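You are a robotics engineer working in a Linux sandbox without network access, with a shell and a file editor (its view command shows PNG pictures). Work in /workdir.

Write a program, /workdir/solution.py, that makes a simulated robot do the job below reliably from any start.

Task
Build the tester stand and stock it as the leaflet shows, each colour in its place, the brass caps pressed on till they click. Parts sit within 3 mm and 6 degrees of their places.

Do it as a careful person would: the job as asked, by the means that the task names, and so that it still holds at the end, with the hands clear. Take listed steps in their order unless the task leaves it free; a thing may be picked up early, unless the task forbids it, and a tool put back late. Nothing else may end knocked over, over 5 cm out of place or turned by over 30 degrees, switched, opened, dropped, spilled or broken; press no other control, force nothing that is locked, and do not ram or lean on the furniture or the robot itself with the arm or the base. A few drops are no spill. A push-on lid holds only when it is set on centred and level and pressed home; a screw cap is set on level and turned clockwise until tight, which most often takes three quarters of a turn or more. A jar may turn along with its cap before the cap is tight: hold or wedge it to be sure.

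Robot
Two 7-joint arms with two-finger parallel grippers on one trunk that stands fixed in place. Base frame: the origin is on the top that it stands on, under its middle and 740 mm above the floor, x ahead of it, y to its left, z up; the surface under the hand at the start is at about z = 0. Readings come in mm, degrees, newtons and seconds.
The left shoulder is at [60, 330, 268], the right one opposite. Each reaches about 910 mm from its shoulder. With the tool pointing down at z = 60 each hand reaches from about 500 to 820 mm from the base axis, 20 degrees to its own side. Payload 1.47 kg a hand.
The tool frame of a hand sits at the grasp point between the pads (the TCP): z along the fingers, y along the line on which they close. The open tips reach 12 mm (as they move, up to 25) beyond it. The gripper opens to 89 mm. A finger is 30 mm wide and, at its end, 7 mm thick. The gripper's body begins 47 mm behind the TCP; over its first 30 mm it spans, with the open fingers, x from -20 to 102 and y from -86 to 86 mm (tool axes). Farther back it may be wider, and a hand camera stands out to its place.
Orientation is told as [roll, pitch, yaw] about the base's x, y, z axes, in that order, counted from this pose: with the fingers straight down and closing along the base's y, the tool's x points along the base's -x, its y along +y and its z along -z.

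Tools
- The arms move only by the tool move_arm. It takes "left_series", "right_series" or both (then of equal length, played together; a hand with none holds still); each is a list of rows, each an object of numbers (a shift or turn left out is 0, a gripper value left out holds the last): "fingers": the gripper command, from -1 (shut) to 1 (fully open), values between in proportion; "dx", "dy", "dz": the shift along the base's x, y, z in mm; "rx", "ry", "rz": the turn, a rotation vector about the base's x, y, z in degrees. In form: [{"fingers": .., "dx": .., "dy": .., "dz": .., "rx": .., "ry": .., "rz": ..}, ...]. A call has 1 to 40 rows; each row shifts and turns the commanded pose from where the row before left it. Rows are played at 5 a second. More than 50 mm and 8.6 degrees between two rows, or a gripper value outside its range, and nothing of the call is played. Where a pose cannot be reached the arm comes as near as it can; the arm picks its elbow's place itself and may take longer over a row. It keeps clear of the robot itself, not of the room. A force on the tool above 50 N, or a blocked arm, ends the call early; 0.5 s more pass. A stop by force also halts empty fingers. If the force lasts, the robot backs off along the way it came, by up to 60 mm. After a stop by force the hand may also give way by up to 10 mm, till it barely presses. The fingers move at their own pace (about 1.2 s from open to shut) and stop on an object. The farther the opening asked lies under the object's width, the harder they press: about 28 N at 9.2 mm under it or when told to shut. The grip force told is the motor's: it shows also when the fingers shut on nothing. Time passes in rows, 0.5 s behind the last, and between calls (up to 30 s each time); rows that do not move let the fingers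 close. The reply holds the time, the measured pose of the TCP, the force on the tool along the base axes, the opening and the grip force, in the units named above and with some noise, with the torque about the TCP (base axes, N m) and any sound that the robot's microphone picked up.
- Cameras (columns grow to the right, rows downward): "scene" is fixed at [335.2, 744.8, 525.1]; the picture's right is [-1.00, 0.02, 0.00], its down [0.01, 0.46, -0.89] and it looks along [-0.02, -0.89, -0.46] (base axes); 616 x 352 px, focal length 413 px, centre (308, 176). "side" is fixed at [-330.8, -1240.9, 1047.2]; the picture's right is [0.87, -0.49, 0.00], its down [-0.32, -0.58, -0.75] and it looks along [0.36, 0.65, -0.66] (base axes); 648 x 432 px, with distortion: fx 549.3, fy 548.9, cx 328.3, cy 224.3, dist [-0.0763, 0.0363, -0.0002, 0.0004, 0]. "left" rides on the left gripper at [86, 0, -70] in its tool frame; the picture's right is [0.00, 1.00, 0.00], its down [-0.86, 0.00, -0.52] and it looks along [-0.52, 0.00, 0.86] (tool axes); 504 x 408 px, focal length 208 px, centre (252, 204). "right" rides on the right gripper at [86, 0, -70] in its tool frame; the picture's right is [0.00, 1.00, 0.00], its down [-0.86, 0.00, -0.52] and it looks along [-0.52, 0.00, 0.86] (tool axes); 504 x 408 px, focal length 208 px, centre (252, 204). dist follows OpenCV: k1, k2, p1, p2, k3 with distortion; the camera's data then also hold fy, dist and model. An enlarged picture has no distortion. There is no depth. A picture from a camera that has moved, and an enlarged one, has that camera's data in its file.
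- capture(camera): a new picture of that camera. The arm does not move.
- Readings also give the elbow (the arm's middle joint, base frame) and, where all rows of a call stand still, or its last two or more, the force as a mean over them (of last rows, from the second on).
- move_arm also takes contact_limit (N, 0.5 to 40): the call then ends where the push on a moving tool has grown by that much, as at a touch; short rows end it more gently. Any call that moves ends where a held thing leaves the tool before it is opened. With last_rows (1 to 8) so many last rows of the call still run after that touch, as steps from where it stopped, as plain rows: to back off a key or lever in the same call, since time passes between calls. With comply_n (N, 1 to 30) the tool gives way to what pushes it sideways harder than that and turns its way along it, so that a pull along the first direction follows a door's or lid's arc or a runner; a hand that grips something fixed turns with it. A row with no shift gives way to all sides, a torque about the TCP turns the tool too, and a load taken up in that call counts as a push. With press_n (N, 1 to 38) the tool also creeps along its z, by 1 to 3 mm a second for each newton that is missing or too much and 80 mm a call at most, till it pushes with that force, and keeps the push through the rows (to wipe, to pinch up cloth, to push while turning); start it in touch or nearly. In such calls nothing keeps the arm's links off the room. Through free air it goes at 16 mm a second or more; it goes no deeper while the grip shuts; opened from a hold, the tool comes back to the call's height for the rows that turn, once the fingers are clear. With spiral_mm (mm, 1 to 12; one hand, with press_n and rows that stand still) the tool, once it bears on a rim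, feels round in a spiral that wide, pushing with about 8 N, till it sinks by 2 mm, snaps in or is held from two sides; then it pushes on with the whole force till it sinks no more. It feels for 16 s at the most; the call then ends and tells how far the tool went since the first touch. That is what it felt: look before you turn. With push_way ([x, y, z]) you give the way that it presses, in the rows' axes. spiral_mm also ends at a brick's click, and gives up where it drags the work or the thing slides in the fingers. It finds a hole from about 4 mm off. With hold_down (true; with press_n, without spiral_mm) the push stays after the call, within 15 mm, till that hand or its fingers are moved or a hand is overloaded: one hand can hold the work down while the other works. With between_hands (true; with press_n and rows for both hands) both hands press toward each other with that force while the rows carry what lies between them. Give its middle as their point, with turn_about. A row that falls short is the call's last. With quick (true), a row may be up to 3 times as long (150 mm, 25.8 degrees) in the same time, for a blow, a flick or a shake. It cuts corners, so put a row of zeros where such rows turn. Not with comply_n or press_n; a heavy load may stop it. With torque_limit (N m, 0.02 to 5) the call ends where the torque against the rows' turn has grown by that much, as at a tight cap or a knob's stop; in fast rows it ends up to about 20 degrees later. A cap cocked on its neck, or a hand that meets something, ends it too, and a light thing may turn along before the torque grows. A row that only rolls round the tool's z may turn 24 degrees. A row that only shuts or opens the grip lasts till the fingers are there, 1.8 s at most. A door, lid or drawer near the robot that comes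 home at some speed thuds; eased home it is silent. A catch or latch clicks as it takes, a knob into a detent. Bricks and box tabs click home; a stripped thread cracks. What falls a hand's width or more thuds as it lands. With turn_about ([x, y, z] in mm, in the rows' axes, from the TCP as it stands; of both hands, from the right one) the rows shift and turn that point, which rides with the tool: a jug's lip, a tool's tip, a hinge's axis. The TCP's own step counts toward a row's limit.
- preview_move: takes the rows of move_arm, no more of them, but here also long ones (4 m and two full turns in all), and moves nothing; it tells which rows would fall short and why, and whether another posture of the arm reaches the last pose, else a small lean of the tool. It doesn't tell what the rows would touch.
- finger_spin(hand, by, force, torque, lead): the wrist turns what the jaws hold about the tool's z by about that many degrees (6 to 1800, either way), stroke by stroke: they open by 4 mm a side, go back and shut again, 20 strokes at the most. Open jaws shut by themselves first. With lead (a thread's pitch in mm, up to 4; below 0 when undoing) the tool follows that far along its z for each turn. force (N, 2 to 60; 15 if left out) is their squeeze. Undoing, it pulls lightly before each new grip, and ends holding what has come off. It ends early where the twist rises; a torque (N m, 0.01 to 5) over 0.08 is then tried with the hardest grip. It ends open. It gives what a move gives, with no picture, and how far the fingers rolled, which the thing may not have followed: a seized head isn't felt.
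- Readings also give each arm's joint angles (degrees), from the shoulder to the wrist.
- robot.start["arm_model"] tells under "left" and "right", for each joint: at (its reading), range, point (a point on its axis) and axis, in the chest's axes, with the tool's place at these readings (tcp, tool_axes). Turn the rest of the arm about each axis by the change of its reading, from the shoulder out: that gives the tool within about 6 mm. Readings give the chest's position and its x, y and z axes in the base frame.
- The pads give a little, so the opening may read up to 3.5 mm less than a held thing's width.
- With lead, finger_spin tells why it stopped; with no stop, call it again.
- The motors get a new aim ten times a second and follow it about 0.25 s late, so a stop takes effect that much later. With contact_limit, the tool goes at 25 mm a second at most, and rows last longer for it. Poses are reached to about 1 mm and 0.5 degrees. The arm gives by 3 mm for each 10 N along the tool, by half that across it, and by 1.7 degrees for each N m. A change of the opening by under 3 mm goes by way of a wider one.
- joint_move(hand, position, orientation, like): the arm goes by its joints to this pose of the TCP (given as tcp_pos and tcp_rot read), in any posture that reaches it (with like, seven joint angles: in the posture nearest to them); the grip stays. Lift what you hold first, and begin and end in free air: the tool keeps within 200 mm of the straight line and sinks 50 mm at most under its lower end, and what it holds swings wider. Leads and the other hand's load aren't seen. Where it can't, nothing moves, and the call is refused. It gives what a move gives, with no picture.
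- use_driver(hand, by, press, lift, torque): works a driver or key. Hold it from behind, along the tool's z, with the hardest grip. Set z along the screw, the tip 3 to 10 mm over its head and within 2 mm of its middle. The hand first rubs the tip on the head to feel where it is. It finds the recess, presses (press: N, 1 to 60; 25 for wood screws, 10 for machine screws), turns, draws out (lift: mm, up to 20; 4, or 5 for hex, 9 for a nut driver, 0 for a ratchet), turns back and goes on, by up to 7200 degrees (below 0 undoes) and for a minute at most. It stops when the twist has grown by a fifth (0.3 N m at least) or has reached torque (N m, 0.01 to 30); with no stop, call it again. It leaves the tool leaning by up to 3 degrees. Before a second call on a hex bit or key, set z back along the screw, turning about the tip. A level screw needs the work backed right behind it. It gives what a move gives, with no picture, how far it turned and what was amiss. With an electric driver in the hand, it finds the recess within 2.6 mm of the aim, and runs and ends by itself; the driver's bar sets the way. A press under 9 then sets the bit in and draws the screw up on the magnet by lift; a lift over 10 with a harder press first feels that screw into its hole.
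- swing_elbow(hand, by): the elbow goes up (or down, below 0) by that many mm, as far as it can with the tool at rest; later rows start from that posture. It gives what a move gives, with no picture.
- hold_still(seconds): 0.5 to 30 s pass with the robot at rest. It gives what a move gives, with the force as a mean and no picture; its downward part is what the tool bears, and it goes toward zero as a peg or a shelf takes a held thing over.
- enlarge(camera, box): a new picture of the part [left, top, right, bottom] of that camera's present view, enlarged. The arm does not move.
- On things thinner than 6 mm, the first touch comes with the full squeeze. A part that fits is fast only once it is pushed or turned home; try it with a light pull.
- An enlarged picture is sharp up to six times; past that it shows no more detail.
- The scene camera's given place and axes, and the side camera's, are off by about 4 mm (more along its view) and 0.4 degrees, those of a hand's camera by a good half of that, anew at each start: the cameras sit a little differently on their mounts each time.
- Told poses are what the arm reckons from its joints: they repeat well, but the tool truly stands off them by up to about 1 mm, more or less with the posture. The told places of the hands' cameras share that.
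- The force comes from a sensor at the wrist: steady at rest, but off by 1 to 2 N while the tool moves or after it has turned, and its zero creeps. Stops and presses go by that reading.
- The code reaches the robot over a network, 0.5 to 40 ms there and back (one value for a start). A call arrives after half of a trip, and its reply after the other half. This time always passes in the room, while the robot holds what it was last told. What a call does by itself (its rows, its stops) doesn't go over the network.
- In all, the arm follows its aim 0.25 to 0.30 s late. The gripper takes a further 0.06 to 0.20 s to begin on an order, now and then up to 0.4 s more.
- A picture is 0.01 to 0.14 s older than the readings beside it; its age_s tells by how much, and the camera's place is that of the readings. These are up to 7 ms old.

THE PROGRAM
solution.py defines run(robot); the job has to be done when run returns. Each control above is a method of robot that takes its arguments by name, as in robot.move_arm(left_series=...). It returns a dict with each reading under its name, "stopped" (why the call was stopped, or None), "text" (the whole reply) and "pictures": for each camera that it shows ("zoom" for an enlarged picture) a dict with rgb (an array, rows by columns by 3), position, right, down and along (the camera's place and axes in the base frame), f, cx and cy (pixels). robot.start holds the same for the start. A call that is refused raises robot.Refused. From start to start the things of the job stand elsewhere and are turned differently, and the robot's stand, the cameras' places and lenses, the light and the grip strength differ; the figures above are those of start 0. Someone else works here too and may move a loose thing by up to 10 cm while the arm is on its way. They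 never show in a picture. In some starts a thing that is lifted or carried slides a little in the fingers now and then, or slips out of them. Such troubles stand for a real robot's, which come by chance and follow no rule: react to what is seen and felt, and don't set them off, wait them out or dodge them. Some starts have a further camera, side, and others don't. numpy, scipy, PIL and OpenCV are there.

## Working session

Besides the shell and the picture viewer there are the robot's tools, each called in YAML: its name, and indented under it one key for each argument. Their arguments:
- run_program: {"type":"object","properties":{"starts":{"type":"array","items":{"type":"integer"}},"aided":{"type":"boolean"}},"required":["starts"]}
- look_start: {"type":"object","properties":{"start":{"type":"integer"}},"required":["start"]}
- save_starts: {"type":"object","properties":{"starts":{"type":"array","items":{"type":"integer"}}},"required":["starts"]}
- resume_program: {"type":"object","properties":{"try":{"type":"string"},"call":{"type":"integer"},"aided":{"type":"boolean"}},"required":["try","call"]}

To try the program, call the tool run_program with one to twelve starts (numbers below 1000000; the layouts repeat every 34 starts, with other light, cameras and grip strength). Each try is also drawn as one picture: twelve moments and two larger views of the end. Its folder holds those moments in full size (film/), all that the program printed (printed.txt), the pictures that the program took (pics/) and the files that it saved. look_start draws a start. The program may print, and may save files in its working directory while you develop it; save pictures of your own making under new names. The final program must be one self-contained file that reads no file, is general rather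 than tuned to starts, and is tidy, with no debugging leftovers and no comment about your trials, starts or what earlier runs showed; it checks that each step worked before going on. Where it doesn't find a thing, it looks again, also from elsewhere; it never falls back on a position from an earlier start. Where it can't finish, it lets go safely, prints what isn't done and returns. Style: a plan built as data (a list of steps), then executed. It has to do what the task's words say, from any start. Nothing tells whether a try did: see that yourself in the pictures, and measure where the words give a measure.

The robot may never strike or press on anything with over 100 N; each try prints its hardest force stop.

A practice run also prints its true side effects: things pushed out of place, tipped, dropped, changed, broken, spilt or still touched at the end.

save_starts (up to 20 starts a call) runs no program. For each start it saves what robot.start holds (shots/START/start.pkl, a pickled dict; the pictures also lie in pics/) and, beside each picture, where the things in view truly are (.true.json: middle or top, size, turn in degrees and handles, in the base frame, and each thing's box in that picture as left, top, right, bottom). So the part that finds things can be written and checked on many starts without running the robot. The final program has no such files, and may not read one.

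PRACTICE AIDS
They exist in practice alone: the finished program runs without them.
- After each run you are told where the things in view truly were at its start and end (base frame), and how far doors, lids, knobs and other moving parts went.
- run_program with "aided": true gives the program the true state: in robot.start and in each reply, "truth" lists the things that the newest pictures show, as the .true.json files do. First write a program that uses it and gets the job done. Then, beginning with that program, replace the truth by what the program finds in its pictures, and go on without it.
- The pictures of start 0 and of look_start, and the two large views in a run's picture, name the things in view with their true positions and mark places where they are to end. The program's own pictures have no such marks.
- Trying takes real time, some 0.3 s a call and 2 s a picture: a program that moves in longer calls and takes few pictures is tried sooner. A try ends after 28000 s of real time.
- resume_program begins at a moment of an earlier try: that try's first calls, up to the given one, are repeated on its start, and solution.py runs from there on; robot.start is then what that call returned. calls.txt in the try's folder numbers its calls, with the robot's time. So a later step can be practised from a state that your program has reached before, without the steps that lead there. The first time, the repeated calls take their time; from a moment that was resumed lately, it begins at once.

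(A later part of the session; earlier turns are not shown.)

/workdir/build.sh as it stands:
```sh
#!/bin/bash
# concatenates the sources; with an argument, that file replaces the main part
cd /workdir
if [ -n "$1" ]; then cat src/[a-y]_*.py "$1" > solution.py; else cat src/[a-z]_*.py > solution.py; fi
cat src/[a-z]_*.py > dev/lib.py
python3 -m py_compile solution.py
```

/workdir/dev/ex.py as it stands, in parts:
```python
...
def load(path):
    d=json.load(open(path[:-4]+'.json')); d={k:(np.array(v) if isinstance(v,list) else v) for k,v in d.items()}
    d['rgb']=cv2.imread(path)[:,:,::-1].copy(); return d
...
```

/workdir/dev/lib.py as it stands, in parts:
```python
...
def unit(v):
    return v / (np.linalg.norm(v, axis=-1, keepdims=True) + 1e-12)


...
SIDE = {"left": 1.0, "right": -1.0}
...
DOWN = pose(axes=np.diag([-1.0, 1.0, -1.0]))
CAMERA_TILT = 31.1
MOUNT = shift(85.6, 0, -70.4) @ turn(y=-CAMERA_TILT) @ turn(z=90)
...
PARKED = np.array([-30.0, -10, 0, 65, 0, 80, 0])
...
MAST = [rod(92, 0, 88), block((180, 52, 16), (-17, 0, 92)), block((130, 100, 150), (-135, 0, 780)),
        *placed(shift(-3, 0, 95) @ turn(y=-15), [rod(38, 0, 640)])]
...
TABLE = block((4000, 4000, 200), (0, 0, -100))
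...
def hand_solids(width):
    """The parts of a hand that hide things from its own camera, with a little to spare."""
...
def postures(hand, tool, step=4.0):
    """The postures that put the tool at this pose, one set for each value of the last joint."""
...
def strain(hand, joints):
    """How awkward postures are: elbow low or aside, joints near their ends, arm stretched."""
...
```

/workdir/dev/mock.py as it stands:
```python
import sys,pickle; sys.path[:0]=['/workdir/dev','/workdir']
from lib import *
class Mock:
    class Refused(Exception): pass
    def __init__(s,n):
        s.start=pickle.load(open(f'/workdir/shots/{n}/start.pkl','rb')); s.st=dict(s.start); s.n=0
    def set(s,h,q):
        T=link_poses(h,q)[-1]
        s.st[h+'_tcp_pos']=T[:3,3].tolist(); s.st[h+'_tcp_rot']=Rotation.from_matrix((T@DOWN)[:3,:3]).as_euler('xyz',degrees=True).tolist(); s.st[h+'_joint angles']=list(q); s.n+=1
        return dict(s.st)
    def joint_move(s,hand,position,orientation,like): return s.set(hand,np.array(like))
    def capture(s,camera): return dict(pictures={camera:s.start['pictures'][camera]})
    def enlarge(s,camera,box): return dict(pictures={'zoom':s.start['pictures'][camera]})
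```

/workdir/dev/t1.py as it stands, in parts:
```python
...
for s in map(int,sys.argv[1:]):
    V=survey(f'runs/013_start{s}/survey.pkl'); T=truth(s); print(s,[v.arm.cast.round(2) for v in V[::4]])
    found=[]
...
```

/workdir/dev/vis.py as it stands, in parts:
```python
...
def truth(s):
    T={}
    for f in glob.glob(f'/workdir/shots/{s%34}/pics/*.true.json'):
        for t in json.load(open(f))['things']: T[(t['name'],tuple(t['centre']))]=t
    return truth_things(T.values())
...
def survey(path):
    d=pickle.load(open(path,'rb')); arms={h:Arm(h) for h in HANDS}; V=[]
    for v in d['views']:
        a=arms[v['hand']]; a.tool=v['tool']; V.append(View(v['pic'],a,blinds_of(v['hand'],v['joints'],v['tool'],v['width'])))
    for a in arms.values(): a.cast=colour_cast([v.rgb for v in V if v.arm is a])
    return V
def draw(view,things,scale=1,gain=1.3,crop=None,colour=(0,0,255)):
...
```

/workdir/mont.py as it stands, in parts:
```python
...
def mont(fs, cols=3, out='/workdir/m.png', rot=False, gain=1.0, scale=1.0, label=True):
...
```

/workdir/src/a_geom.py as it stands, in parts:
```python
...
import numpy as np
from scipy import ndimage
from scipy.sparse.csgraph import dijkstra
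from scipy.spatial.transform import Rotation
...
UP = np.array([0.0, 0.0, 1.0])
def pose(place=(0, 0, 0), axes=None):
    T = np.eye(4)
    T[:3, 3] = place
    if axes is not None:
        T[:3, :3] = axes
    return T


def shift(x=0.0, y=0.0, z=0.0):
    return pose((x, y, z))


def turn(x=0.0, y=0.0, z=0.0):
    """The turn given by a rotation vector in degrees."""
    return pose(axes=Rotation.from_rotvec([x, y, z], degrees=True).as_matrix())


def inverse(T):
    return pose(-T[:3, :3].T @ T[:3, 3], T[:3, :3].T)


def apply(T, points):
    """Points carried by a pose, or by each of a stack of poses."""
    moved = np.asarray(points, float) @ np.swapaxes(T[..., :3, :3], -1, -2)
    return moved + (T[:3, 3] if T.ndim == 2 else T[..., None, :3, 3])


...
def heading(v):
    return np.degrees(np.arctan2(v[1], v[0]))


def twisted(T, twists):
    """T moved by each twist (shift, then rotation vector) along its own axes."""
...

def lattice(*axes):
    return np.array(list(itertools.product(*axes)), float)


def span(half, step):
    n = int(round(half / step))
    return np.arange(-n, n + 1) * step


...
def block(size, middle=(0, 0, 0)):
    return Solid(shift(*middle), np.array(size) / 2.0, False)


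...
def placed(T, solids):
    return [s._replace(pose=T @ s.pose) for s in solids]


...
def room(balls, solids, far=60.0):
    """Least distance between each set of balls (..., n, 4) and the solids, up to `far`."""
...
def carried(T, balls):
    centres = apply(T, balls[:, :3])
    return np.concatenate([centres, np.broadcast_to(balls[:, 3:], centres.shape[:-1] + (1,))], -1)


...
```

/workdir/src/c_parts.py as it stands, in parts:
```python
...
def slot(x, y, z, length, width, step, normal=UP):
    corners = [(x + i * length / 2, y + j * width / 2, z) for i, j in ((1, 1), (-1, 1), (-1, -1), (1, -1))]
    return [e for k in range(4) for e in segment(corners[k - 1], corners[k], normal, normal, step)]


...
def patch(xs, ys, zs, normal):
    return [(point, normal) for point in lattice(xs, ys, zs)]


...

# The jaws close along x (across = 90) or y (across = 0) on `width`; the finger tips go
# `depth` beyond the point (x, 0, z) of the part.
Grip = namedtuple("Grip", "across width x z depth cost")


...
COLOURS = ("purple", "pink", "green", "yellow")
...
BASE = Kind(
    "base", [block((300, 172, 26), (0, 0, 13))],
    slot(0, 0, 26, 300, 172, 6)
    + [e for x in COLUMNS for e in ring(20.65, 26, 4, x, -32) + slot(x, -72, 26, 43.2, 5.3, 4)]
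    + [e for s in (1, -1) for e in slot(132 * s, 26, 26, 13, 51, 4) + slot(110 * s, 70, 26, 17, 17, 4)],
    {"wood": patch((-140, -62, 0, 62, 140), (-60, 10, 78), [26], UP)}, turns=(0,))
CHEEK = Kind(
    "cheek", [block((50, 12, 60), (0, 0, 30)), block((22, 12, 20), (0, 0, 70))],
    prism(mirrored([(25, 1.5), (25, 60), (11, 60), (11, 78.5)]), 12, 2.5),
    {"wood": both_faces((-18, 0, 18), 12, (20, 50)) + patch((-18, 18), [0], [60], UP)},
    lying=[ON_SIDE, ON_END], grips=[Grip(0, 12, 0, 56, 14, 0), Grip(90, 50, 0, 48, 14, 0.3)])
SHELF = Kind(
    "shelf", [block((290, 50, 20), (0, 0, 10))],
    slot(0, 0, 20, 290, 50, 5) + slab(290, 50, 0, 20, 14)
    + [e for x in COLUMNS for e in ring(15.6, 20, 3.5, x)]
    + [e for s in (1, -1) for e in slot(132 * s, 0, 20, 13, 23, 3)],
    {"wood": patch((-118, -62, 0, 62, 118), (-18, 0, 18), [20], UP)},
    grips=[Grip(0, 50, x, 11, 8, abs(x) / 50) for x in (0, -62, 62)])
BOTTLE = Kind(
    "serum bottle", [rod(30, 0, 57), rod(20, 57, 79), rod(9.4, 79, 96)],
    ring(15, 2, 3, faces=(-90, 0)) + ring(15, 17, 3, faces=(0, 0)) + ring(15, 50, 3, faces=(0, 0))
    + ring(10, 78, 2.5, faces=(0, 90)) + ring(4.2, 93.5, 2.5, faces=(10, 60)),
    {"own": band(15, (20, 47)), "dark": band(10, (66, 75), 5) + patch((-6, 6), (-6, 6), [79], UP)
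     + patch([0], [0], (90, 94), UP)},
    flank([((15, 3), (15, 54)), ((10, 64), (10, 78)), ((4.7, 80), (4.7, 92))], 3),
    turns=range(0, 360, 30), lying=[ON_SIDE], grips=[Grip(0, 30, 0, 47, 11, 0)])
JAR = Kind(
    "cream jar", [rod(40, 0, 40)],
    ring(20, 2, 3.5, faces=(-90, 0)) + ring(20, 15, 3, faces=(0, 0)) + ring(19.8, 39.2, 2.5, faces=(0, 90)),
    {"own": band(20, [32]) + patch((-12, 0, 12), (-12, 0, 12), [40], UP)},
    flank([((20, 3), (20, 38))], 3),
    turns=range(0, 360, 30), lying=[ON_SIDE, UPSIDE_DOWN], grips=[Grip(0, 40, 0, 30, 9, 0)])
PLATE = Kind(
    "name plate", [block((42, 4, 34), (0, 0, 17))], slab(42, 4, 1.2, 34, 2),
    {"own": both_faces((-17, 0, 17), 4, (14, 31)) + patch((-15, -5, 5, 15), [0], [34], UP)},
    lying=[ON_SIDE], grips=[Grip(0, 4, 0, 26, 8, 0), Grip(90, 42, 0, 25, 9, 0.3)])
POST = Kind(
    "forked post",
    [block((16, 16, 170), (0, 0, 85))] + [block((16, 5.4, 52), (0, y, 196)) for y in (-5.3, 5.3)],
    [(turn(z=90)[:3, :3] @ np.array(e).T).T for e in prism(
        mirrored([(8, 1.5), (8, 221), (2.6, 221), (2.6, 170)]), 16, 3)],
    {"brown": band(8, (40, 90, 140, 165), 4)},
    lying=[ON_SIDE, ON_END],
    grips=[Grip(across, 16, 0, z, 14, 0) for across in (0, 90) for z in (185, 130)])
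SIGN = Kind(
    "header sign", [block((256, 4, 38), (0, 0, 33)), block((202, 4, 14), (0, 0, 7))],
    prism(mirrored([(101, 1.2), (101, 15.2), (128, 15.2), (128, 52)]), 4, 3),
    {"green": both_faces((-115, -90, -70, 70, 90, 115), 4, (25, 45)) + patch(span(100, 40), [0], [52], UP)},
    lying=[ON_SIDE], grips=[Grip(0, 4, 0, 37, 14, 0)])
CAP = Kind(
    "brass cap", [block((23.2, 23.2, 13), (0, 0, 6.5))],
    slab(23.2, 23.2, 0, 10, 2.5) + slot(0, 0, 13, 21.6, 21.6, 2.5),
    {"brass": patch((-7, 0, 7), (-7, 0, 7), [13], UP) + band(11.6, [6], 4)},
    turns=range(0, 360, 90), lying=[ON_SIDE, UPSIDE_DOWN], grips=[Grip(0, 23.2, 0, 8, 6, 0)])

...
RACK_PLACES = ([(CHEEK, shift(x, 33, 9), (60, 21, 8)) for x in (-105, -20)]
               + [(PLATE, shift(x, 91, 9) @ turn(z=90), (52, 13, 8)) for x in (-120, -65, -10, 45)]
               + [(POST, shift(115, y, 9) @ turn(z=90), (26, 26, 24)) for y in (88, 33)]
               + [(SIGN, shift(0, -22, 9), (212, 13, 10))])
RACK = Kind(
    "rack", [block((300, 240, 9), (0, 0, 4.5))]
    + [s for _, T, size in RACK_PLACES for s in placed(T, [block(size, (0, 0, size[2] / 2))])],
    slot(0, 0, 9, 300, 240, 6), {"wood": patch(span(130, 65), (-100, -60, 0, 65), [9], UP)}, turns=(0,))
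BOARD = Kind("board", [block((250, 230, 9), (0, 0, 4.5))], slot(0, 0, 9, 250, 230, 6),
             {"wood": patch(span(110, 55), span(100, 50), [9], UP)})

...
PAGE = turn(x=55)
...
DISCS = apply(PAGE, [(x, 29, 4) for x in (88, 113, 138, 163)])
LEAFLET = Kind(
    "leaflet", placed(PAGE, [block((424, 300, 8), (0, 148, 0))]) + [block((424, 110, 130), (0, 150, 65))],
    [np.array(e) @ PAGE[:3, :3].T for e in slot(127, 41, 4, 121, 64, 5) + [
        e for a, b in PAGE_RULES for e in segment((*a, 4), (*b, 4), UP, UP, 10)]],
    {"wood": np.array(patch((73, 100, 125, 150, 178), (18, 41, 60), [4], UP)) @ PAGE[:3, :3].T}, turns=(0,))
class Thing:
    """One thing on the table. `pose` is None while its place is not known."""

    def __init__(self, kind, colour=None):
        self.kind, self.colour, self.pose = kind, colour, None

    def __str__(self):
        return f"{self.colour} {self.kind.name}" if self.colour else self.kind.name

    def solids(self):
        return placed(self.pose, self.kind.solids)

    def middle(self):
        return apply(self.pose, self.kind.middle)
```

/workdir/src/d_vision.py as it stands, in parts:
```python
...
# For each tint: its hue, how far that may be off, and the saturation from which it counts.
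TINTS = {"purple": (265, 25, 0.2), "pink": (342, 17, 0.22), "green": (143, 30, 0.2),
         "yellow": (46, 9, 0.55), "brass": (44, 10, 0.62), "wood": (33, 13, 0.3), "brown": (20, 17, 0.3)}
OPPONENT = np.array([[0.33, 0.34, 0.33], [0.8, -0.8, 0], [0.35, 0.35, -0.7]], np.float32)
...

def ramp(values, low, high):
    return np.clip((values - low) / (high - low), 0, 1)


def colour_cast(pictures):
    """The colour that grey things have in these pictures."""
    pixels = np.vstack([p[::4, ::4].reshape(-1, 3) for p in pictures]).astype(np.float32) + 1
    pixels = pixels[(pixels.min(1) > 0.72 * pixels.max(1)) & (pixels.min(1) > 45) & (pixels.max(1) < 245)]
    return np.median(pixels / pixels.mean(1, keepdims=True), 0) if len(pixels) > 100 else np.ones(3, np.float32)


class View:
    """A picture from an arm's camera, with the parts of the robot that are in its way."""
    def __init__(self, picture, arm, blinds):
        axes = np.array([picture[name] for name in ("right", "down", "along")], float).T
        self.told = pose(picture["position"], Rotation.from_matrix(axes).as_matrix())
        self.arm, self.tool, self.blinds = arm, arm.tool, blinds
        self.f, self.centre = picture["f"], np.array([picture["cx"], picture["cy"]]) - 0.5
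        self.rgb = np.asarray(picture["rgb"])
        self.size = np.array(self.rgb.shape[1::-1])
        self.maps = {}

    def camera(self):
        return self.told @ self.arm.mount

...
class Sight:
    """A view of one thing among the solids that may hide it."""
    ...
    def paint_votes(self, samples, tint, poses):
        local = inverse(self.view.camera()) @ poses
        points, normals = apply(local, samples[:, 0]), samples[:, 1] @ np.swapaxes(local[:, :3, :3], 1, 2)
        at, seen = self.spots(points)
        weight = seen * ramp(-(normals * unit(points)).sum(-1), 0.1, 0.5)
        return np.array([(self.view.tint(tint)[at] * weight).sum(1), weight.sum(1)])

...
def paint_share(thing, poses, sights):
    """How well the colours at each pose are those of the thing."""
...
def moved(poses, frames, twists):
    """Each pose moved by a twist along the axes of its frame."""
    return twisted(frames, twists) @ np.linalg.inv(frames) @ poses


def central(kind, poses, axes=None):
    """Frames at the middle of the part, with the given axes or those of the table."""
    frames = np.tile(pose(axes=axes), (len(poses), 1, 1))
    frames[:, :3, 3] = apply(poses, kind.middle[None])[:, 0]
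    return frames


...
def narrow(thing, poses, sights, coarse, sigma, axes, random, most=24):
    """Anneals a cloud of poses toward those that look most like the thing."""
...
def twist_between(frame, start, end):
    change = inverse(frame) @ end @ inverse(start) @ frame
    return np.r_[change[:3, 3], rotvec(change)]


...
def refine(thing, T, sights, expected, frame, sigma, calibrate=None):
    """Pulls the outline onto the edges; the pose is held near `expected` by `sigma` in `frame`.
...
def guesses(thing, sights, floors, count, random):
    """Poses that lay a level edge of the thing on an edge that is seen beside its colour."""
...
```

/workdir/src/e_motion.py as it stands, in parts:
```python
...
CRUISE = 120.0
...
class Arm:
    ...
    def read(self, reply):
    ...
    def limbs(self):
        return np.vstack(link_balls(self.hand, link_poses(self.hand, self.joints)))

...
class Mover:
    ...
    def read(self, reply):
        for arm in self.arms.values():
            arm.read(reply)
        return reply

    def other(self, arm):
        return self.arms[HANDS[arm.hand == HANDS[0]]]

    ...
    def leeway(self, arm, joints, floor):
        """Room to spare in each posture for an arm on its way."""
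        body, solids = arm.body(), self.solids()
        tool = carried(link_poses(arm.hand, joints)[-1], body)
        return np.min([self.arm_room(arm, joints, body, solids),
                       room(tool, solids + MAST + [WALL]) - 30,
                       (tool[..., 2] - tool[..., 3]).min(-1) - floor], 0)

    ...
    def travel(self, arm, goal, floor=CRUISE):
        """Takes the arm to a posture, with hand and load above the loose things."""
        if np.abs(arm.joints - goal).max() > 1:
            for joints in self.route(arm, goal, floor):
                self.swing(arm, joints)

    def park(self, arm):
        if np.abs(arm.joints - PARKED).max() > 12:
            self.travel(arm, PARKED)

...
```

```bash
cd /workdir && python3 - <<'E'
import re
p='src/a_geom.py'; s=open(p).read()
s=s.replace("from scipy import ndimage\n","")
s=s.replace('''def lattice(*axes):''','''def ramp(values, low, high):
    return np.clip((values - low) / (high - low), 0, 1)


def lattice(*axes):''')
open(p,'w').write(s)

p='src/d_vision.py'; s=open(p).read()
s=s.replace('''def ramp(values, low, high):
    return np.clip((values - low) / (high - low), 0, 1)


''','')
s=s.replace('''        axes = np.array([picture[name] for name in ("right", "down", "along")], float).T
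        self.told = pose(picture["position"], Rotation.from_matrix(axes).as_matrix())
        self.arm, self.tool, self.blinds = arm, arm.tool, blinds
''','''        self.arm, self.told, self.blinds = arm, arm.tool @ MOUNT, blinds
        self.load = arm.load.solids() if arm.load else []
''')
open(p,'w').write(s)

p='src/c_parts.py'; s=open(p).read()
s=s.replace('''# The jaws close along x (across = 90) or y (across = 0) on `width`; the finger tips go
# `depth` beyond the point (x, 0, z) of the part.
Grip = namedtuple("Grip", "across width x z depth cost")
''','''# The jaws close along the part's y (across = 0) or x (across = 90) on `width`, `x` from its
# middle. The fingers go down to the height `tip`; slanted, they go `reach` past the middle.
Grip = namedtuple("Grip", "across width x tip reach cost")
''')
s=s.replace("grips=[Grip(0, 12, 0, 56, 14, 0), Grip(90, 50, 0, 48, 14, 0.3)]","grips=[Grip(0, 12, 0, 40, 16, 0), Grip(90, 50, 0, 34, 4.5, 0.5)]")
s=s.replace("grips=[Grip(0, 50, x, 11, 8, abs(x) / 50) for x in (0, -62, 62)]","grips=[Grip(0, 50, x, 3, 16, abs(x) / 40) for x in (0, -62, 62)]")
s=s.replace("grips=[Grip(0, 30, 0, 47, 11, 0)]","grips=[Grip(0, 30, 0, 32, 12, 0), Grip(0, 30, 0, 20, 12, 0.3)]")
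s=s.replace("grips=[Grip(0, 40, 0, 30, 9, 0)]","grips=[Grip(0, 40, 0, 20, 17, 0), Grip(0, 40, 0, 8, 17, 0.3)]")
s=s.replace("grips=[Grip(0, 4, 0, 26, 8, 0), Grip(90, 42, 0, 25, 9, 0.3)]","grips=[Grip(0, 4, 0, 18, 16, 0), Grip(90, 42, 0, 17, 1, 0.8)]")
s=s.replace("grips=[Grip(across, 16, 0, z, 14, 0) for across in (0, 90) for z in (185, 130)]","grips=[Grip(across, 16, 0, tip, 6.5, cost) for across in (0, 90) for tip, cost in ((170, 0), (115, 0.5))]")
s=s.replace("grips=[Grip(0, 4, 0, 37, 14, 0)]","grips=[Grip(0, 4, -36, 22, 16, 0), Grip(0, 4, 0, 22, 16, 1)]")
s=s.replace("grips=[Grip(0, 23.2, 0, 8, 6, 0)]","grips=[Grip(0, 23.2, 0, 2.5, 9.5, 0)]")
s=s.replace('''    slot(0, 0, 9, 300, 240, 6), {"wood": patch(span(130, 65), (-100, -60, 0, 65), [9], UP)}, turns=(0,))''',
'''    slot(0, 0, 9, 300, 240, 6),
    {"wood": patch(span(130, 65), (-100, -60, 0, 65), [9], UP),
     "green": [(point + (0, -22, 9), normal) for point, normal in SIGN.paint["green"]]}, turns=(0,))''')
s=s.replace('''    """One thing on the table. `pose` is None while its place is not known."""

    def __init__(self, kind, colour=None):
        self.kind, self.colour, self.pose = kind, colour, None
''','''    """One thing on the table. `pose` is None while its place is not known."""

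    def __init__(self, kind, colour=None):
        self.kind, self.colour = kind, colour
        self.pose = self.holder = None
''')
s=s.rstrip('\n')+'''


def matched(kind, T, like):
    """Of the poses in which the part looks as it does at T, the one nearest to `like`."""
    relative = T[:3, :3].T @ like[:3, :3]
    twist = heading((relative[0, 0] + relative[1, 1], relative[1, 0] - relative[0, 1]))
    step = 360 / len(kind.turns)
    return T @ turn(z=twist if kind.round else step * round(twist / step))


'''
open(p,'w').write(s)
E
cat > src/f_finding.py <<'E'
# ---------------------------------------------------------------- finding

# How far a pose is expected to be off (shift, then turn), for each way that a thing is kept.
FLAT = np.array([6, 6, 1, 0.2, 0.2, 4.0])
LOOSE = np.array([6, 6, 3, 4, 4, 6.0])
HELD = np.array([4, 0.7, 4, 0.7, 5, 0.7])


def merit(fit):
    return fit.edges + 0.4 * fit.paint


def convincing(fit):
    return fit is not None and fit.edges > 0.25 and fit.paint > 0.25 and merit(fit) > 0.48


def station(x, y, z, yaw):
    """The tool's pose when its camera looks straight down from this point."""
    return shift(x, y, z) @ turn(z=yaw) @ turn(y=CAMERA_TILT) @ DOWN @ shift(*-MOUNT[:3, 3])


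class Finder(Mover):
    """Keeps the poses of the things up to date with the hand cameras."""

    def look(self, arm, points=None, box=None):
        """A picture from the arm's camera, enlarged to a box or round some points."""
        if points is not None:
            box = self.box_round(arm, points)
        reply = self.robot.enlarge(camera=arm.hand, box=box) if box else self.robot.capture(camera=arm.hand)
        balls = np.vstack([arm.limbs(), self.other(arm).balls()])
        blinds = placed(arm.tool, hand_solids(arm.width)) + MAST + [block([1.8 * r] * 3, at) for *at, r in balls]
        return View(reply["pictures"]["zoom" if box else arm.hand], arm, blinds)

    def box_round(self, arm, points):
        wide = View(self.robot.start["pictures"][arm.hand], arm, [])
        pixels = np.clip(wide.pixels(apply(inverse(wide.camera()), points)), 0, wide.size)
        low, high = pixels.min(0) - 12, pixels.max(0) + 12
        size = wide.size * np.clip(((high - low) / wide.size).max(), 0.2, 1)
        corner = np.clip((low + high - size) / 2, 0, wide.size - size)
        return np.r_[corner, corner + size].round().astype(int).tolist()

    def sights(self, thing, views):
        solids = self.solids(thing)
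        return [Sight(view, solids + ([] if thing is view.arm.load else view.load)) for view in views]

    def vacant(self, thing, poses):
        """Those poses at which the thing would not stand inside another one."""
        core = np.r_[thing.kind.middle, 0.6 * thing.kind.solids[0].half.min()]
        return poses[room(carried(poses, core[None]), self.solids(thing)) > 0]

    def search(self, thing, views, floors=(0, 9)):
        """The best fit of the thing anywhere in the views."""
        kind, sights = thing.kind, self.sights(thing, views)
        large = kind.radius > 100
        poses = guesses(thing, sights, floors if kind.grips else (0,), 12000 if large else 4000, self.random)
        poses = self.vacant(thing, poses)
        if not len(poses):
            return None
        sigma = np.array([50, 50, 5, 30, 30, 30.0]) if kind.grips else FLAT * [8, 8, 1, 1, 1, 8]
        poses = self.vacant(thing, narrow(thing, poses, sights, 7 if large else 4, sigma, None, self.random))
        fits = [refine(thing, T, sights, T, central(kind, T[None])[0], sigma) for T in poses[:3]]
        return max(fits, key=merit, default=None)

    def fit(self, thing, views, sigma, axes=None):
        """The best fit of the thing near its supposed pose."""
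        kind, expected, sights = thing.kind, thing.pose, self.sights(thing, views)
        frame = central(kind, expected[None], axes)[0]
        if axes is not None:
            frame[:3, 3] = views[0].arm.tool[:3, 3]
        cloud = moved(expected, frame, self.random.normal(size=(600, 6)) * sigma * 0.8)
        starts = [expected, *narrow(thing, cloud, sights, 2.0, sigma, axes, self.random, 8)[:2]]
        fits = [refine(thing, T, sights, expected, frame, sigma) for T in starts]
        return max(fits, key=lambda f: merit(f) - 0.004 * np.sum((twist_between(frame, expected, f.pose) / sigma) ** 2))

    def settle(self, thing, T):
        """Notes a thing's new pose; what it holds goes along."""
        for rider in self.things:
            if rider.holder is thing and rider.pose is not None:
                self.settle(rider, T @ inverse(thing.pose) @ rider.pose)
        thing.pose = T

    def track(self, thing, views):
        """Updates the pose of a thing that should be in the views; tells whether it is."""
        fit = self.fit(thing, views, LOOSE if thing.kind.grips else FLAT)
        if convincing(fit):
            self.settle(thing, fit.pose)
        return convincing(fit)

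    def go_and_look(self, arm, tool, floor=CRUISE, **where):
        """A view from this pose of the tool, or None if the arm cannot go there."""
        joints = postures(arm.hand, tool)
        joints = joints[self.leeway(arm, joints, floor) > 0] if len(joints) else joints
        if not len(joints):
            return None
        self.travel(arm, joints[np.argmin(strain(arm.hand, joints) + np.abs(joints - arm.joints).max(1) / 200)], floor)
        return self.look(arm, **where)

    def sweep(self, stations, floor):
        """Views of the table from each (distance to the side, way to look), by both arms."""
        views = []
        for arm in self.arms.values():
            self.park(self.other(arm), floor)
            width, height = self.robot.start["pictures"][arm.hand]["rgb"].shape[1::-1]
            box = [width // 6, 0, width - width // 6, height * 2 // 3]
            views += [self.go_and_look(arm, station(330, y * SIDE[arm.hand], 470, 90 * way * SIDE[arm.hand]), floor, box=box)
                      for y, way in stations]
        return [view for view in views if view]

    def find(self, things, views):
        """Searches the views for those of the things that have no pose yet."""
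        for thing in things:
            if thing.pose is None:
                fit = self.search(thing, views)
                if convincing(fit):
                    self.settle(thing, fit.pose)

    def find_racked(self, rack, views):
        """Looks for each part of the kit where the rack would hold it."""
        for kind, place, _ in RACK_PLACES:
            T = rack.pose @ place
            waiting = [thing for thing in self.things if thing.kind is kind and thing.pose is None]
            if waiting and len(self.vacant(waiting[0], T[None])):
                cloud = twisted(T, np.c_[lattice(span(2, 1), span(2, 1)), np.zeros((25, 4))])
                sights = self.sights(waiting[0], views)
                thing = max(waiting, key=lambda t: paint_share(t, cloud, sights).max())
                thing.pose = T
                if not convincing(self.fit(thing, views, LOOSE / 3)):
                    thing.pose = None

    def read_leaflet(self, leaflet, views):
        """The colours of the four columns, from left to right, or None if they are not clear."""
        sights = self.sights(leaflet, views)
        votes = np.zeros((len(DISCS), len(COLOURS)))
        for k, disc in enumerate(DISCS):
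            spots = [(disc + PAGE[:3, :3] @ (x, y, 0), PAGE[:3, 2]) for x, y in lattice(span(4, 2), span(4, 2))]
            for j, colour in enumerate(COLOURS):
                total, count = sum(s.paint_votes(np.array(spots), colour, leaflet.pose[None]) for s in sights)
                votes[k, j] = total[0] / (count[0] + 1)
        orders = sorted(itertools.permutations(range(len(COLOURS))), key=lambda o: -votes[range(len(o)), o].sum())
        lead = np.diff([votes[range(len(o)), o].sum() for o in orders[1::-1]])[0]
        self.votes = votes
        return [COLOURS[j] for j in orders[0]] if lead > 0.3 else None


E
python3 - <<'E'
p='/workdir/src/e_motion.py'; s=open(p).read()
s=s.replace('''    def park(self, arm):
        if np.abs(arm.joints - PARKED).max() > 12:
            self.travel(arm, PARKED)''','''    def park(self, arm, floor=CRUISE):
        if np.abs(arm.joints - PARKED).max() > 12:
            self.travel(arm, PARKED, floor)''')
open(p,'w').write(s)
E
./build.sh; cat > dev/t2.py <<'E'
from vis import *
from mock import Mock
np.set_printoptions(suppress=True,precision=2,linewidth=160)
W={}
for s in map(int,sys.argv[1:]):
    V=survey(f'runs/013_start{s}/survey.pkl'); T=truth(s); V=[V[i] for i in (1,2,3,5,6,7)]
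    f=Finder(Mock(s)); big=[Thing(k) for k in (LEAFLET,BASE,RACK,BOARD)]
    kit=[Thing(CHEEK),Thing(CHEEK),Thing(POST),Thing(POST),Thing(SIGN)]+[Thing(PLATE,c) for c in COLOURS]
    rest=[Thing(SHELF)]+[Thing(k,c) for k in (BOTTLE,JAR) for c in COLOURS]+[Thing(CAP),Thing(CAP)]
    f.things=big+kit+rest; sc={}
    os_,of=f.search,f.fit
    def se(th,*a,**k): r=os_(th,*a,**k); sc[th]=r; return r
    def fi(th,*a,**k): r=of(th,*a,**k); sc[th]=r; return r
    f.search,f.fit=se,fi
    t=time.process_time(); f.find(big,V); f.find_racked(big[2],V); f.find(rest,V)
    print(s,'%.0fs'%(time.process_time()-t),f.read_leaflet(big[0],V),np.diag(f.votes)); o=[]
    for th in f.things:
        r=sc.get(th); tr=[x for x in T if x.kind is th.kind and x.colour==th.colour]
        e=min([np.linalg.norm(apply(r.pose,th.kind.middle)-x.middle()) for x in tr],default=-1) if r else -1
        o.append('%s%s%s %s%s'%('' if th.pose is not None else '!!',(th.colour or '')[:2],th.kind.name.split()[-1][:3],'%d/%d'%(100*r.edges,100*r.paint) if r else '-',' e%.0f'%e if e>2.5 else ''))
    print('   ',', '.join(o))
    pickle.dump([(th.kind.name,th.colour,th.pose) for th in f.things],open(f'dev/world{s}.pkl','wb'))
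    mont([draw(v,f.things) for v in V],3,out=f'/workdir/dev/ov{s}.png')
E
(python3 dev/t2.py 0 3 7 8 > /tmp/a.txt 2>&1 &  python3 dev/t2.py 10 11 12 13 > /tmp/b.txt 2>&1; wait; cat /tmp/a.txt /tmp/b.txt)
```

```text
0 19s ['purple', 'pink', 'green', 'yellow'] [0.63 0.7  0.54 0.86]
    lea 51/97, bas 58/97, rac 61/70, boa 43/92, che 53/92, che 58/92, pos 61/85, pos 66/84, sig 75/77 e3, pupla 74/88, pipla 71/77 e3, grpla 60/50, yepla 79/88, she 84/93 e3, pubot 39/48 e9, pibot 48/67, grbot 38/63 e3, yebot 48/67, pujar 51/95 e3, pijar 43/91, grjar 50/93 e7, yejar 54/64, cap 65/88, cap 57/89
3 20s ['purple', 'pink', 'green', 'yellow'] [0.83 0.88 0.58 0.96]
    lea 62/97, bas 56/95 e5, rac 46/78, boa 70/95, che 55/93 e5, che 56/93 e5, pos 65/85 e4, pos 74/88 e4, sig 79/85 e5, pupla 68/61 e5, pipla 59/33 e4, grpla 60/51 e5, yepla 59/48, she 90/96 e5, pubot 51/27 e6, pibot 72/87, grbot 46/29 e4, yebot 49/75, pujar 62/96 e4, pijar 45/92 e4, grjar 60/71 e5, yejar 59/88, cap 71/92, cap 68/94
7 19s ['purple', 'pink', 'green', 'yellow'] [0.61 0.59 0.44 0.78]
    lea 52/97, bas 53/96, rac 53/82, boa 55/93, che 54/93, che 65/93, pos 53/87, pos 67/89, sig 74/88, pupla 76/77, pipla 72/75 e3, grpla 64/54 e3, yepla 77/62, she 86/95, pubot 45/65 e5, pibot 42/68, grbot 41/50 e5, yebot 51/60, pujar 53/91, pijar 41/92 e5, grjar 48/92 e4, yejar 43/82, cap 50/85, cap 51/84
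8 20s ['purple', 'pink', 'green', 'yellow'] [0.87 0.92 0.61 0.97]
    lea 66/96, bas 67/96, rac 50/50, boa 63/85, che 43/89, che 51/93 e3, pos 55/84, pos 52/90, sig 53/37 e6, pupla 55/80, pipla 54/77 e3, !!grpla 43/21, yepla 62/39, she 58/97 e3, pubot 51/56, pibot 38/33 e5, grbot 56/65 e8, yebot 50/78, pujar 50/76 e16, pijar 64/95, grjar 65/78, yejar 64/90, cap 64/92, cap 75/79
10 20s ['purple', 'pink', 'green', 'yellow'] [0.82 0.86 0.71 0.97]
    lea 52/97, bas 82/95 e5, rac 67/82, boa 55/87, che 61/93 e4, che 59/93 e4, pos 61/88 e4, pos 70/90 e4, sig 72/86 e4, pupla 71/88 e4, pipla 76/80 e4, grpla 68/51 e4, yepla 81/67, she 86/95 e4, pubot 60/74 e6, pibot 45/76 e3, grbot 54/65 e4, yebot 55/32, pujar 64/92 e6, pijar 59/95 e6, grjar 62/88 e6, yejar 44/81, cap 71/93, cap 69/78
11 19s ['purple', 'pink', 'green', 'yellow'] [0.64 0.74 0.5  0.92]
    lea 50/97, bas 57/97, rac 67/76, boa 56/91, che 46/92, che 56/92, pos 51/86 e3, pos 49/85 e3, sig 55/69, pupla 59/88, pipla 65/77, grpla 53/42, yepla 71/88, she 79/93, pubot 41/52 e9, pibot 37/76 e14, grbot 43/46 e12, yebot 39/35, pujar 49/94 e4, pijar 41/94, grjar 56/84 e15, yejar 51/76, cap 70/87, cap 56/84
12 19s ['purple', 'pink', 'green', 'yellow'] [0.44 0.55 0.37 0.87]
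    lea 47/95, bas 61/97, rac 51/68, boa 43/90, che 38/89 e3, che 44/90 e4, pos 50/85 e4, pos 45/88 e5, sig 47/45 e3, pupla 64/84 e5, pipla 60/75 e4, grpla 43/26 e5, yepla 70/57, she 68/96, pubot 51/84 e5, !!pibot 42/23 e3, grbot 51/73 e3, yebot 40/60, pujar 49/86, pijar 43/90 e11, grjar 65/94 e4, yejar 50/93, cap 59/78, cap 46/91
13 20s ['purple', 'pink', 'green', 'yellow'] [0.7  0.64 0.49 0.82]
    lea 60/97, bas 61/95, rac 61/79, boa 62/96, che 49/93 e3, che 49/93 e3, pos 52/88 e3, pos 60/89 e3, sig 63/84 e3, pupla 43/82, pipla 44/76, grpla 40/29, yepla 52/82, she 85/93, pubot 43/73, pibot 52/56 e3, !!grbot 20/65 e124, yebot 60/47, pujar 62/96 e3, pijar 65/96, grjar 64/94 e4, yejar 55/68, cap 75/94, cap 71/93
```

```bash
cd /workdir && cat > dev/t3.py <<'E'
from vis import *
np.set_printoptions(suppress=True,precision=2,linewidth=160)
K={k.name:k for k in (LEAFLET,BASE,RACK,BOARD,CHEEK,POST,SIGN,PLATE,SHELF,BOTTLE,JAR,CAP)}
acc={}
for s in (0,3,7,8,10,11,12,13):
    V=survey(f'runs/013_start{s}/survey.pkl')
    for n,c,T in pickle.load(open(f'dev/world{s}.pkl','rb')):
        if T is None: continue
        k=K[n]
        for tint,sm in k.paint.items():
            if tint in('wood','dark') or k in (RACK,): continue
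            for v in V:
                v.tint('dark'); S=Sight(v); L=inverse(v.camera())@T; P=apply(L,sm[:,0]); N=sm[:,1]@L[:3,:3].T
                at,seen=S.spots(P); ok=seen&(-(N*unit(P)).sum(1)>0.35)
                acc.setdefault((n,c or tint),[]).extend(np.c_[tuple(m[at] for m in v.maps['hsv'])][ok])
for k,a in acc.items():
    a=np.array(a); print(k,len(a),'h',np.percentile(a[:,0],[15,50,85]).round(),'s',np.percentile(a[:,1],[15,50,85]),'v',np.percentile(a[:,2],[15,50,85]).round())
E
python3 - <<'E'
p='/workdir/dev/vis.py'; s=open(p).read()
open(p,'w').write(s)
E
python3 dev/t3.py
```

```text
('forked post', 'brown') 104 h [22. 24. 25.] s [0.45 0.5  0.55] v [30. 52. 61.]
('header sign', 'green') 217 h [ 42. 132. 143.] s [0.22 0.32 0.39] v [33. 49. 73.]
('name plate', 'purple') 112 h [269. 275. 283.] s [0.21 0.3  0.38] v [ 78.  93. 114.]
('name plate', 'pink') 112 h [342. 348. 351.] s [0.34 0.4  0.44] v [102. 130. 160.]
('name plate', 'green') 100 h [ 76. 104. 117.] s [0.27 0.32 0.34] v [ 63.  82. 103.]
('name plate', 'yellow') 112 h [37. 41. 43.] s [0.43 0.57 0.68] v [107. 136. 167.]
('serum bottle', 'purple') 68 h [ 25. 273. 305.] s [0.16 0.33 0.44] v [45. 57. 73.]
('serum bottle', 'pink') 73 h [324. 344. 351.] s [0.35 0.44 0.48] v [ 71.  90. 130.]
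('serum bottle', 'green') 55 h [ 65. 116. 127.] s [0.12 0.3  0.4 ] v [42. 55. 68.]
('serum bottle', 'yellow') 63 h [36. 41. 43.] s [0.37 0.64 0.77] v [58. 81. 94.]
('cream jar', 'purple') 271 h [262. 264. 267.] s [0.35 0.42 0.48] v [ 79. 109. 128.]
('cream jar', 'pink') 269 h [341. 343. 345.] s [0.42 0.47 0.49] v [112. 147. 164.]
('cream jar', 'green') 270 h [127. 133. 135.] s [0.26 0.36 0.43] v [ 72.  88. 110.]
('cream jar', 'yellow') 216 h [41. 43. 44.] s [0.53 0.68 0.76] v [119. 148. 172.]
('brass cap', 'brass') 510 h [40. 41. 42.] s [0.67 0.73 0.77] v [ 85. 111. 188.]
```

```bash
cd /workdir && python3 - <<'E'
p='src/d_vision.py'; s=open(p).read()
s=s.replace('''{"purple": (265, 25, 0.2), "pink": (342, 17, 0.22), "green": (143, 30, 0.2),
         "yellow": (46, 9, 0.55), "brass": (44, 10, 0.62), "wood": (33, 13, 0.3), "brown": (20, 17, 0.3)}''',
'''{"purple": (269, 27, 0.2), "pink": (344, 17, 0.22), "green": (124, 42, 0.18),
         "yellow": (44, 10, 0.55), "brass": (43, 10, 0.62), "wood": (33, 13, 0.3), "brown": (22, 16, 0.3)}''')
open(p,'w').write(s)
p='src/f_finding.py'; s=open(p).read()
a=s.index('    def vacant('); b=s.index('    def fit(')
s=s[:a]+'''    def hovering(self, thing, poses):
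        """How far each pose is from resting on something: afloat, or sunk into it."""
        kind = thing.kind
        probes = np.vstack([np.c_[kind.corners, np.zeros(len(kind.corners))],
                            np.r_[kind.middle, 0.9 * kind.solids[0].half.min()]])
        return np.abs(room(carried(poses, probes), self.solids(thing) + [TABLE], 12.0))

    def search(self, thing, views):
        """The best fit of the thing anywhere in the views."""
        kind, sights = thing.kind, self.sights(thing, views)
        large = kind.radius > 100
        poses = guesses(thing, sights, FLOORS if kind.grips else FLOORS[:1], 14000 if large else 9000, self.random)
        poses = poses[self.hovering(thing, poses) < (9.5 if large else 4)] if len(poses) else poses
        if not len(poses):
            return None
        sigma = np.array([50, 50, 2, 30, 30, 30.0]) if kind.grips else FLAT * [8, 8, 1, 1, 1, 8]
        poses = narrow(thing, poses, sights, 7 if large else 4, sigma, None, self.random)
        fits = [refine(thing, T, sights, T, central(kind, T[None])[0], sigma) for T in poses[:4]]
        gaps = self.hovering(thing, np.array([fit.pose for fit in fits]))
        return max((fit._replace(edges=fit.edges - 0.02 * max(gap - 3, 0)) for fit, gap in zip(fits, gaps)), key=merit)

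'''+s[b:]
s=s.replace("if waiting and len(self.vacant(waiting[0], T[None])):","if waiting:")
s=s.replace("HELD = np.array([4, 0.7, 4, 0.7, 5, 0.7])\n","HELD = np.array([4, 0.7, 4, 0.7, 5, 0.7])\nFLOORS = (0, 0, 9, 9, 26)\n")
s=s.replace("fit.edges > 0.25 and fit.paint > 0.25 and merit(fit) > 0.48","fit.edges > 0.27 and fit.paint > 0.15 and merit(fit) > 0.45")
open(p,'w').write(s)
E
sed -i 's/; V=\[V\[i\] for i in (1,2,3,5,6,7)\]//' dev/t2.py; ./build.sh
(python3 dev/t2.py 0 3 7 8 > /tmp/a.txt 2>&1 &  python3 dev/t2.py 10 11 12 13 > /tmp/b.txt 2>&1; wait; cat /tmp/a.txt /tmp/b.txt)
```

```text
0 32s ['purple', 'pink', 'green', 'yellow'] [0.67 0.74 0.78 0.93]
    lea 51/97, bas 56/97 e3, rac 44/77, boa 45/92, che 45/92 e4, che 46/93 e3, pos 52/84 e3, pos 52/85 e3, sig 60/79 e6, pupla 67/61 e3, pipla 55/58 e4, grpla 57/64 e3, yepla 64/60, she 74/95 e3, pubot 42/68, pibot 45/71, grbot 38/77, yebot 50/67, pujar 53/95 e3, pijar 45/92, grjar 43/95, yejar 54/65, cap 61/85, cap 59/90
Traceback (most recent call last):
  File "/workdir/dev/t2.py", line 15, in <module>
    t=time.process_time(); f.find(big,V); f.find_racked(big[2],V); f.find(rest,V)
                                          ~~~~~~~~~~~~~^^^^^^^^^^
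  File "/workdir/dev/lib.py", line 1190, in find_racked
    T = rack.pose @ place
        ~~~~~~~~~~^~~~~~~
ValueError: matmul: Input operand 0 does not have enough dimensions (has 0, gufunc core with signature (n?,k),(k,m?)->(n?,m?) requires 1)
10 30s ['purple', 'pink', 'green', 'yellow'] [0.82 0.89 0.96 0.98]
    lea 51/97, bas 76/95 e5, rac 55/78, boa 48/86, che 60/92 e4, che 59/93 e5, pos 64/90 e4, pos 69/91 e5, sig 75/81 e5, pupla 66/86 e5, pipla 71/82 e5, grpla 65/85 e5, yepla 76/52, she 74/97 e5, pubot 54/81 e6, pibot 42/81 e4, grbot 49/83 e5, !!yebot 22/26, pujar 61/93 e5, pijar 53/94 e5, grjar 56/91 e4, yejar 33/82, cap 61/86, cap 65/78
11 31s ['purple', 'pink', 'green', 'yellow'] [0.76 0.81 0.83 0.96]
    lea 48/97, bas 50/97 e4, rac 47/77, boa 58/91, che 40/93, che 46/92 e3, pos 51/84 e3, pos 51/89 e5, sig 50/80 e7, pupla 53/61 e4, pipla 51/72 e3, grpla 44/61 e3, yepla 62/75, she 74/94, pubot 40/47 e9, pibot 35/74 e13, grbot 43/70 e3, yebot 35/43, pujar 47/96 e4, pijar 47/95 e3, grjar 38/90 e12, yejar 47/78, cap 50/87, cap 47/80
12 35s ['purple', 'pink', 'green', 'yellow'] [0.67 0.78 0.7  0.91]
    lea 42/98, bas 61/97, rac 41/73, boa 35/91, che 35/91, che 45/92, pos 55/71, pos 47/86, sig 44/56, pupla 59/88, pipla 55/81, grpla 45/88, yepla 65/55, she 51/97 e3, pubot 42/76 e3, pibot 34/39 e3, grbot 51/76 e3, yebot 34/65, pujar 39/92 e4, pijar 38/93 e6, grjar 48/95 e3, yejar 40/80, cap 52/86, cap 34/92
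13 35s ['purple', 'pink', 'green', 'yellow'] [0.69 0.64 0.67 0.85]
    lea 63/96, bas 60/95, rac 56/79, boa 60/95, che 43/94 e3, che 50/94, pos 46/91 e4, pos 51/89 e4, sig 67/82, pupla 50/63, pipla 43/70, grpla 43/79, yepla 49/67, she 73/96, pubot 43/72, pibot 51/76, grbot 60/66, yebot 59/47, pujar 62/97, pijar 65/97, grjar 62/96, yejar 52/69, cap 71/94, cap 68/94
```

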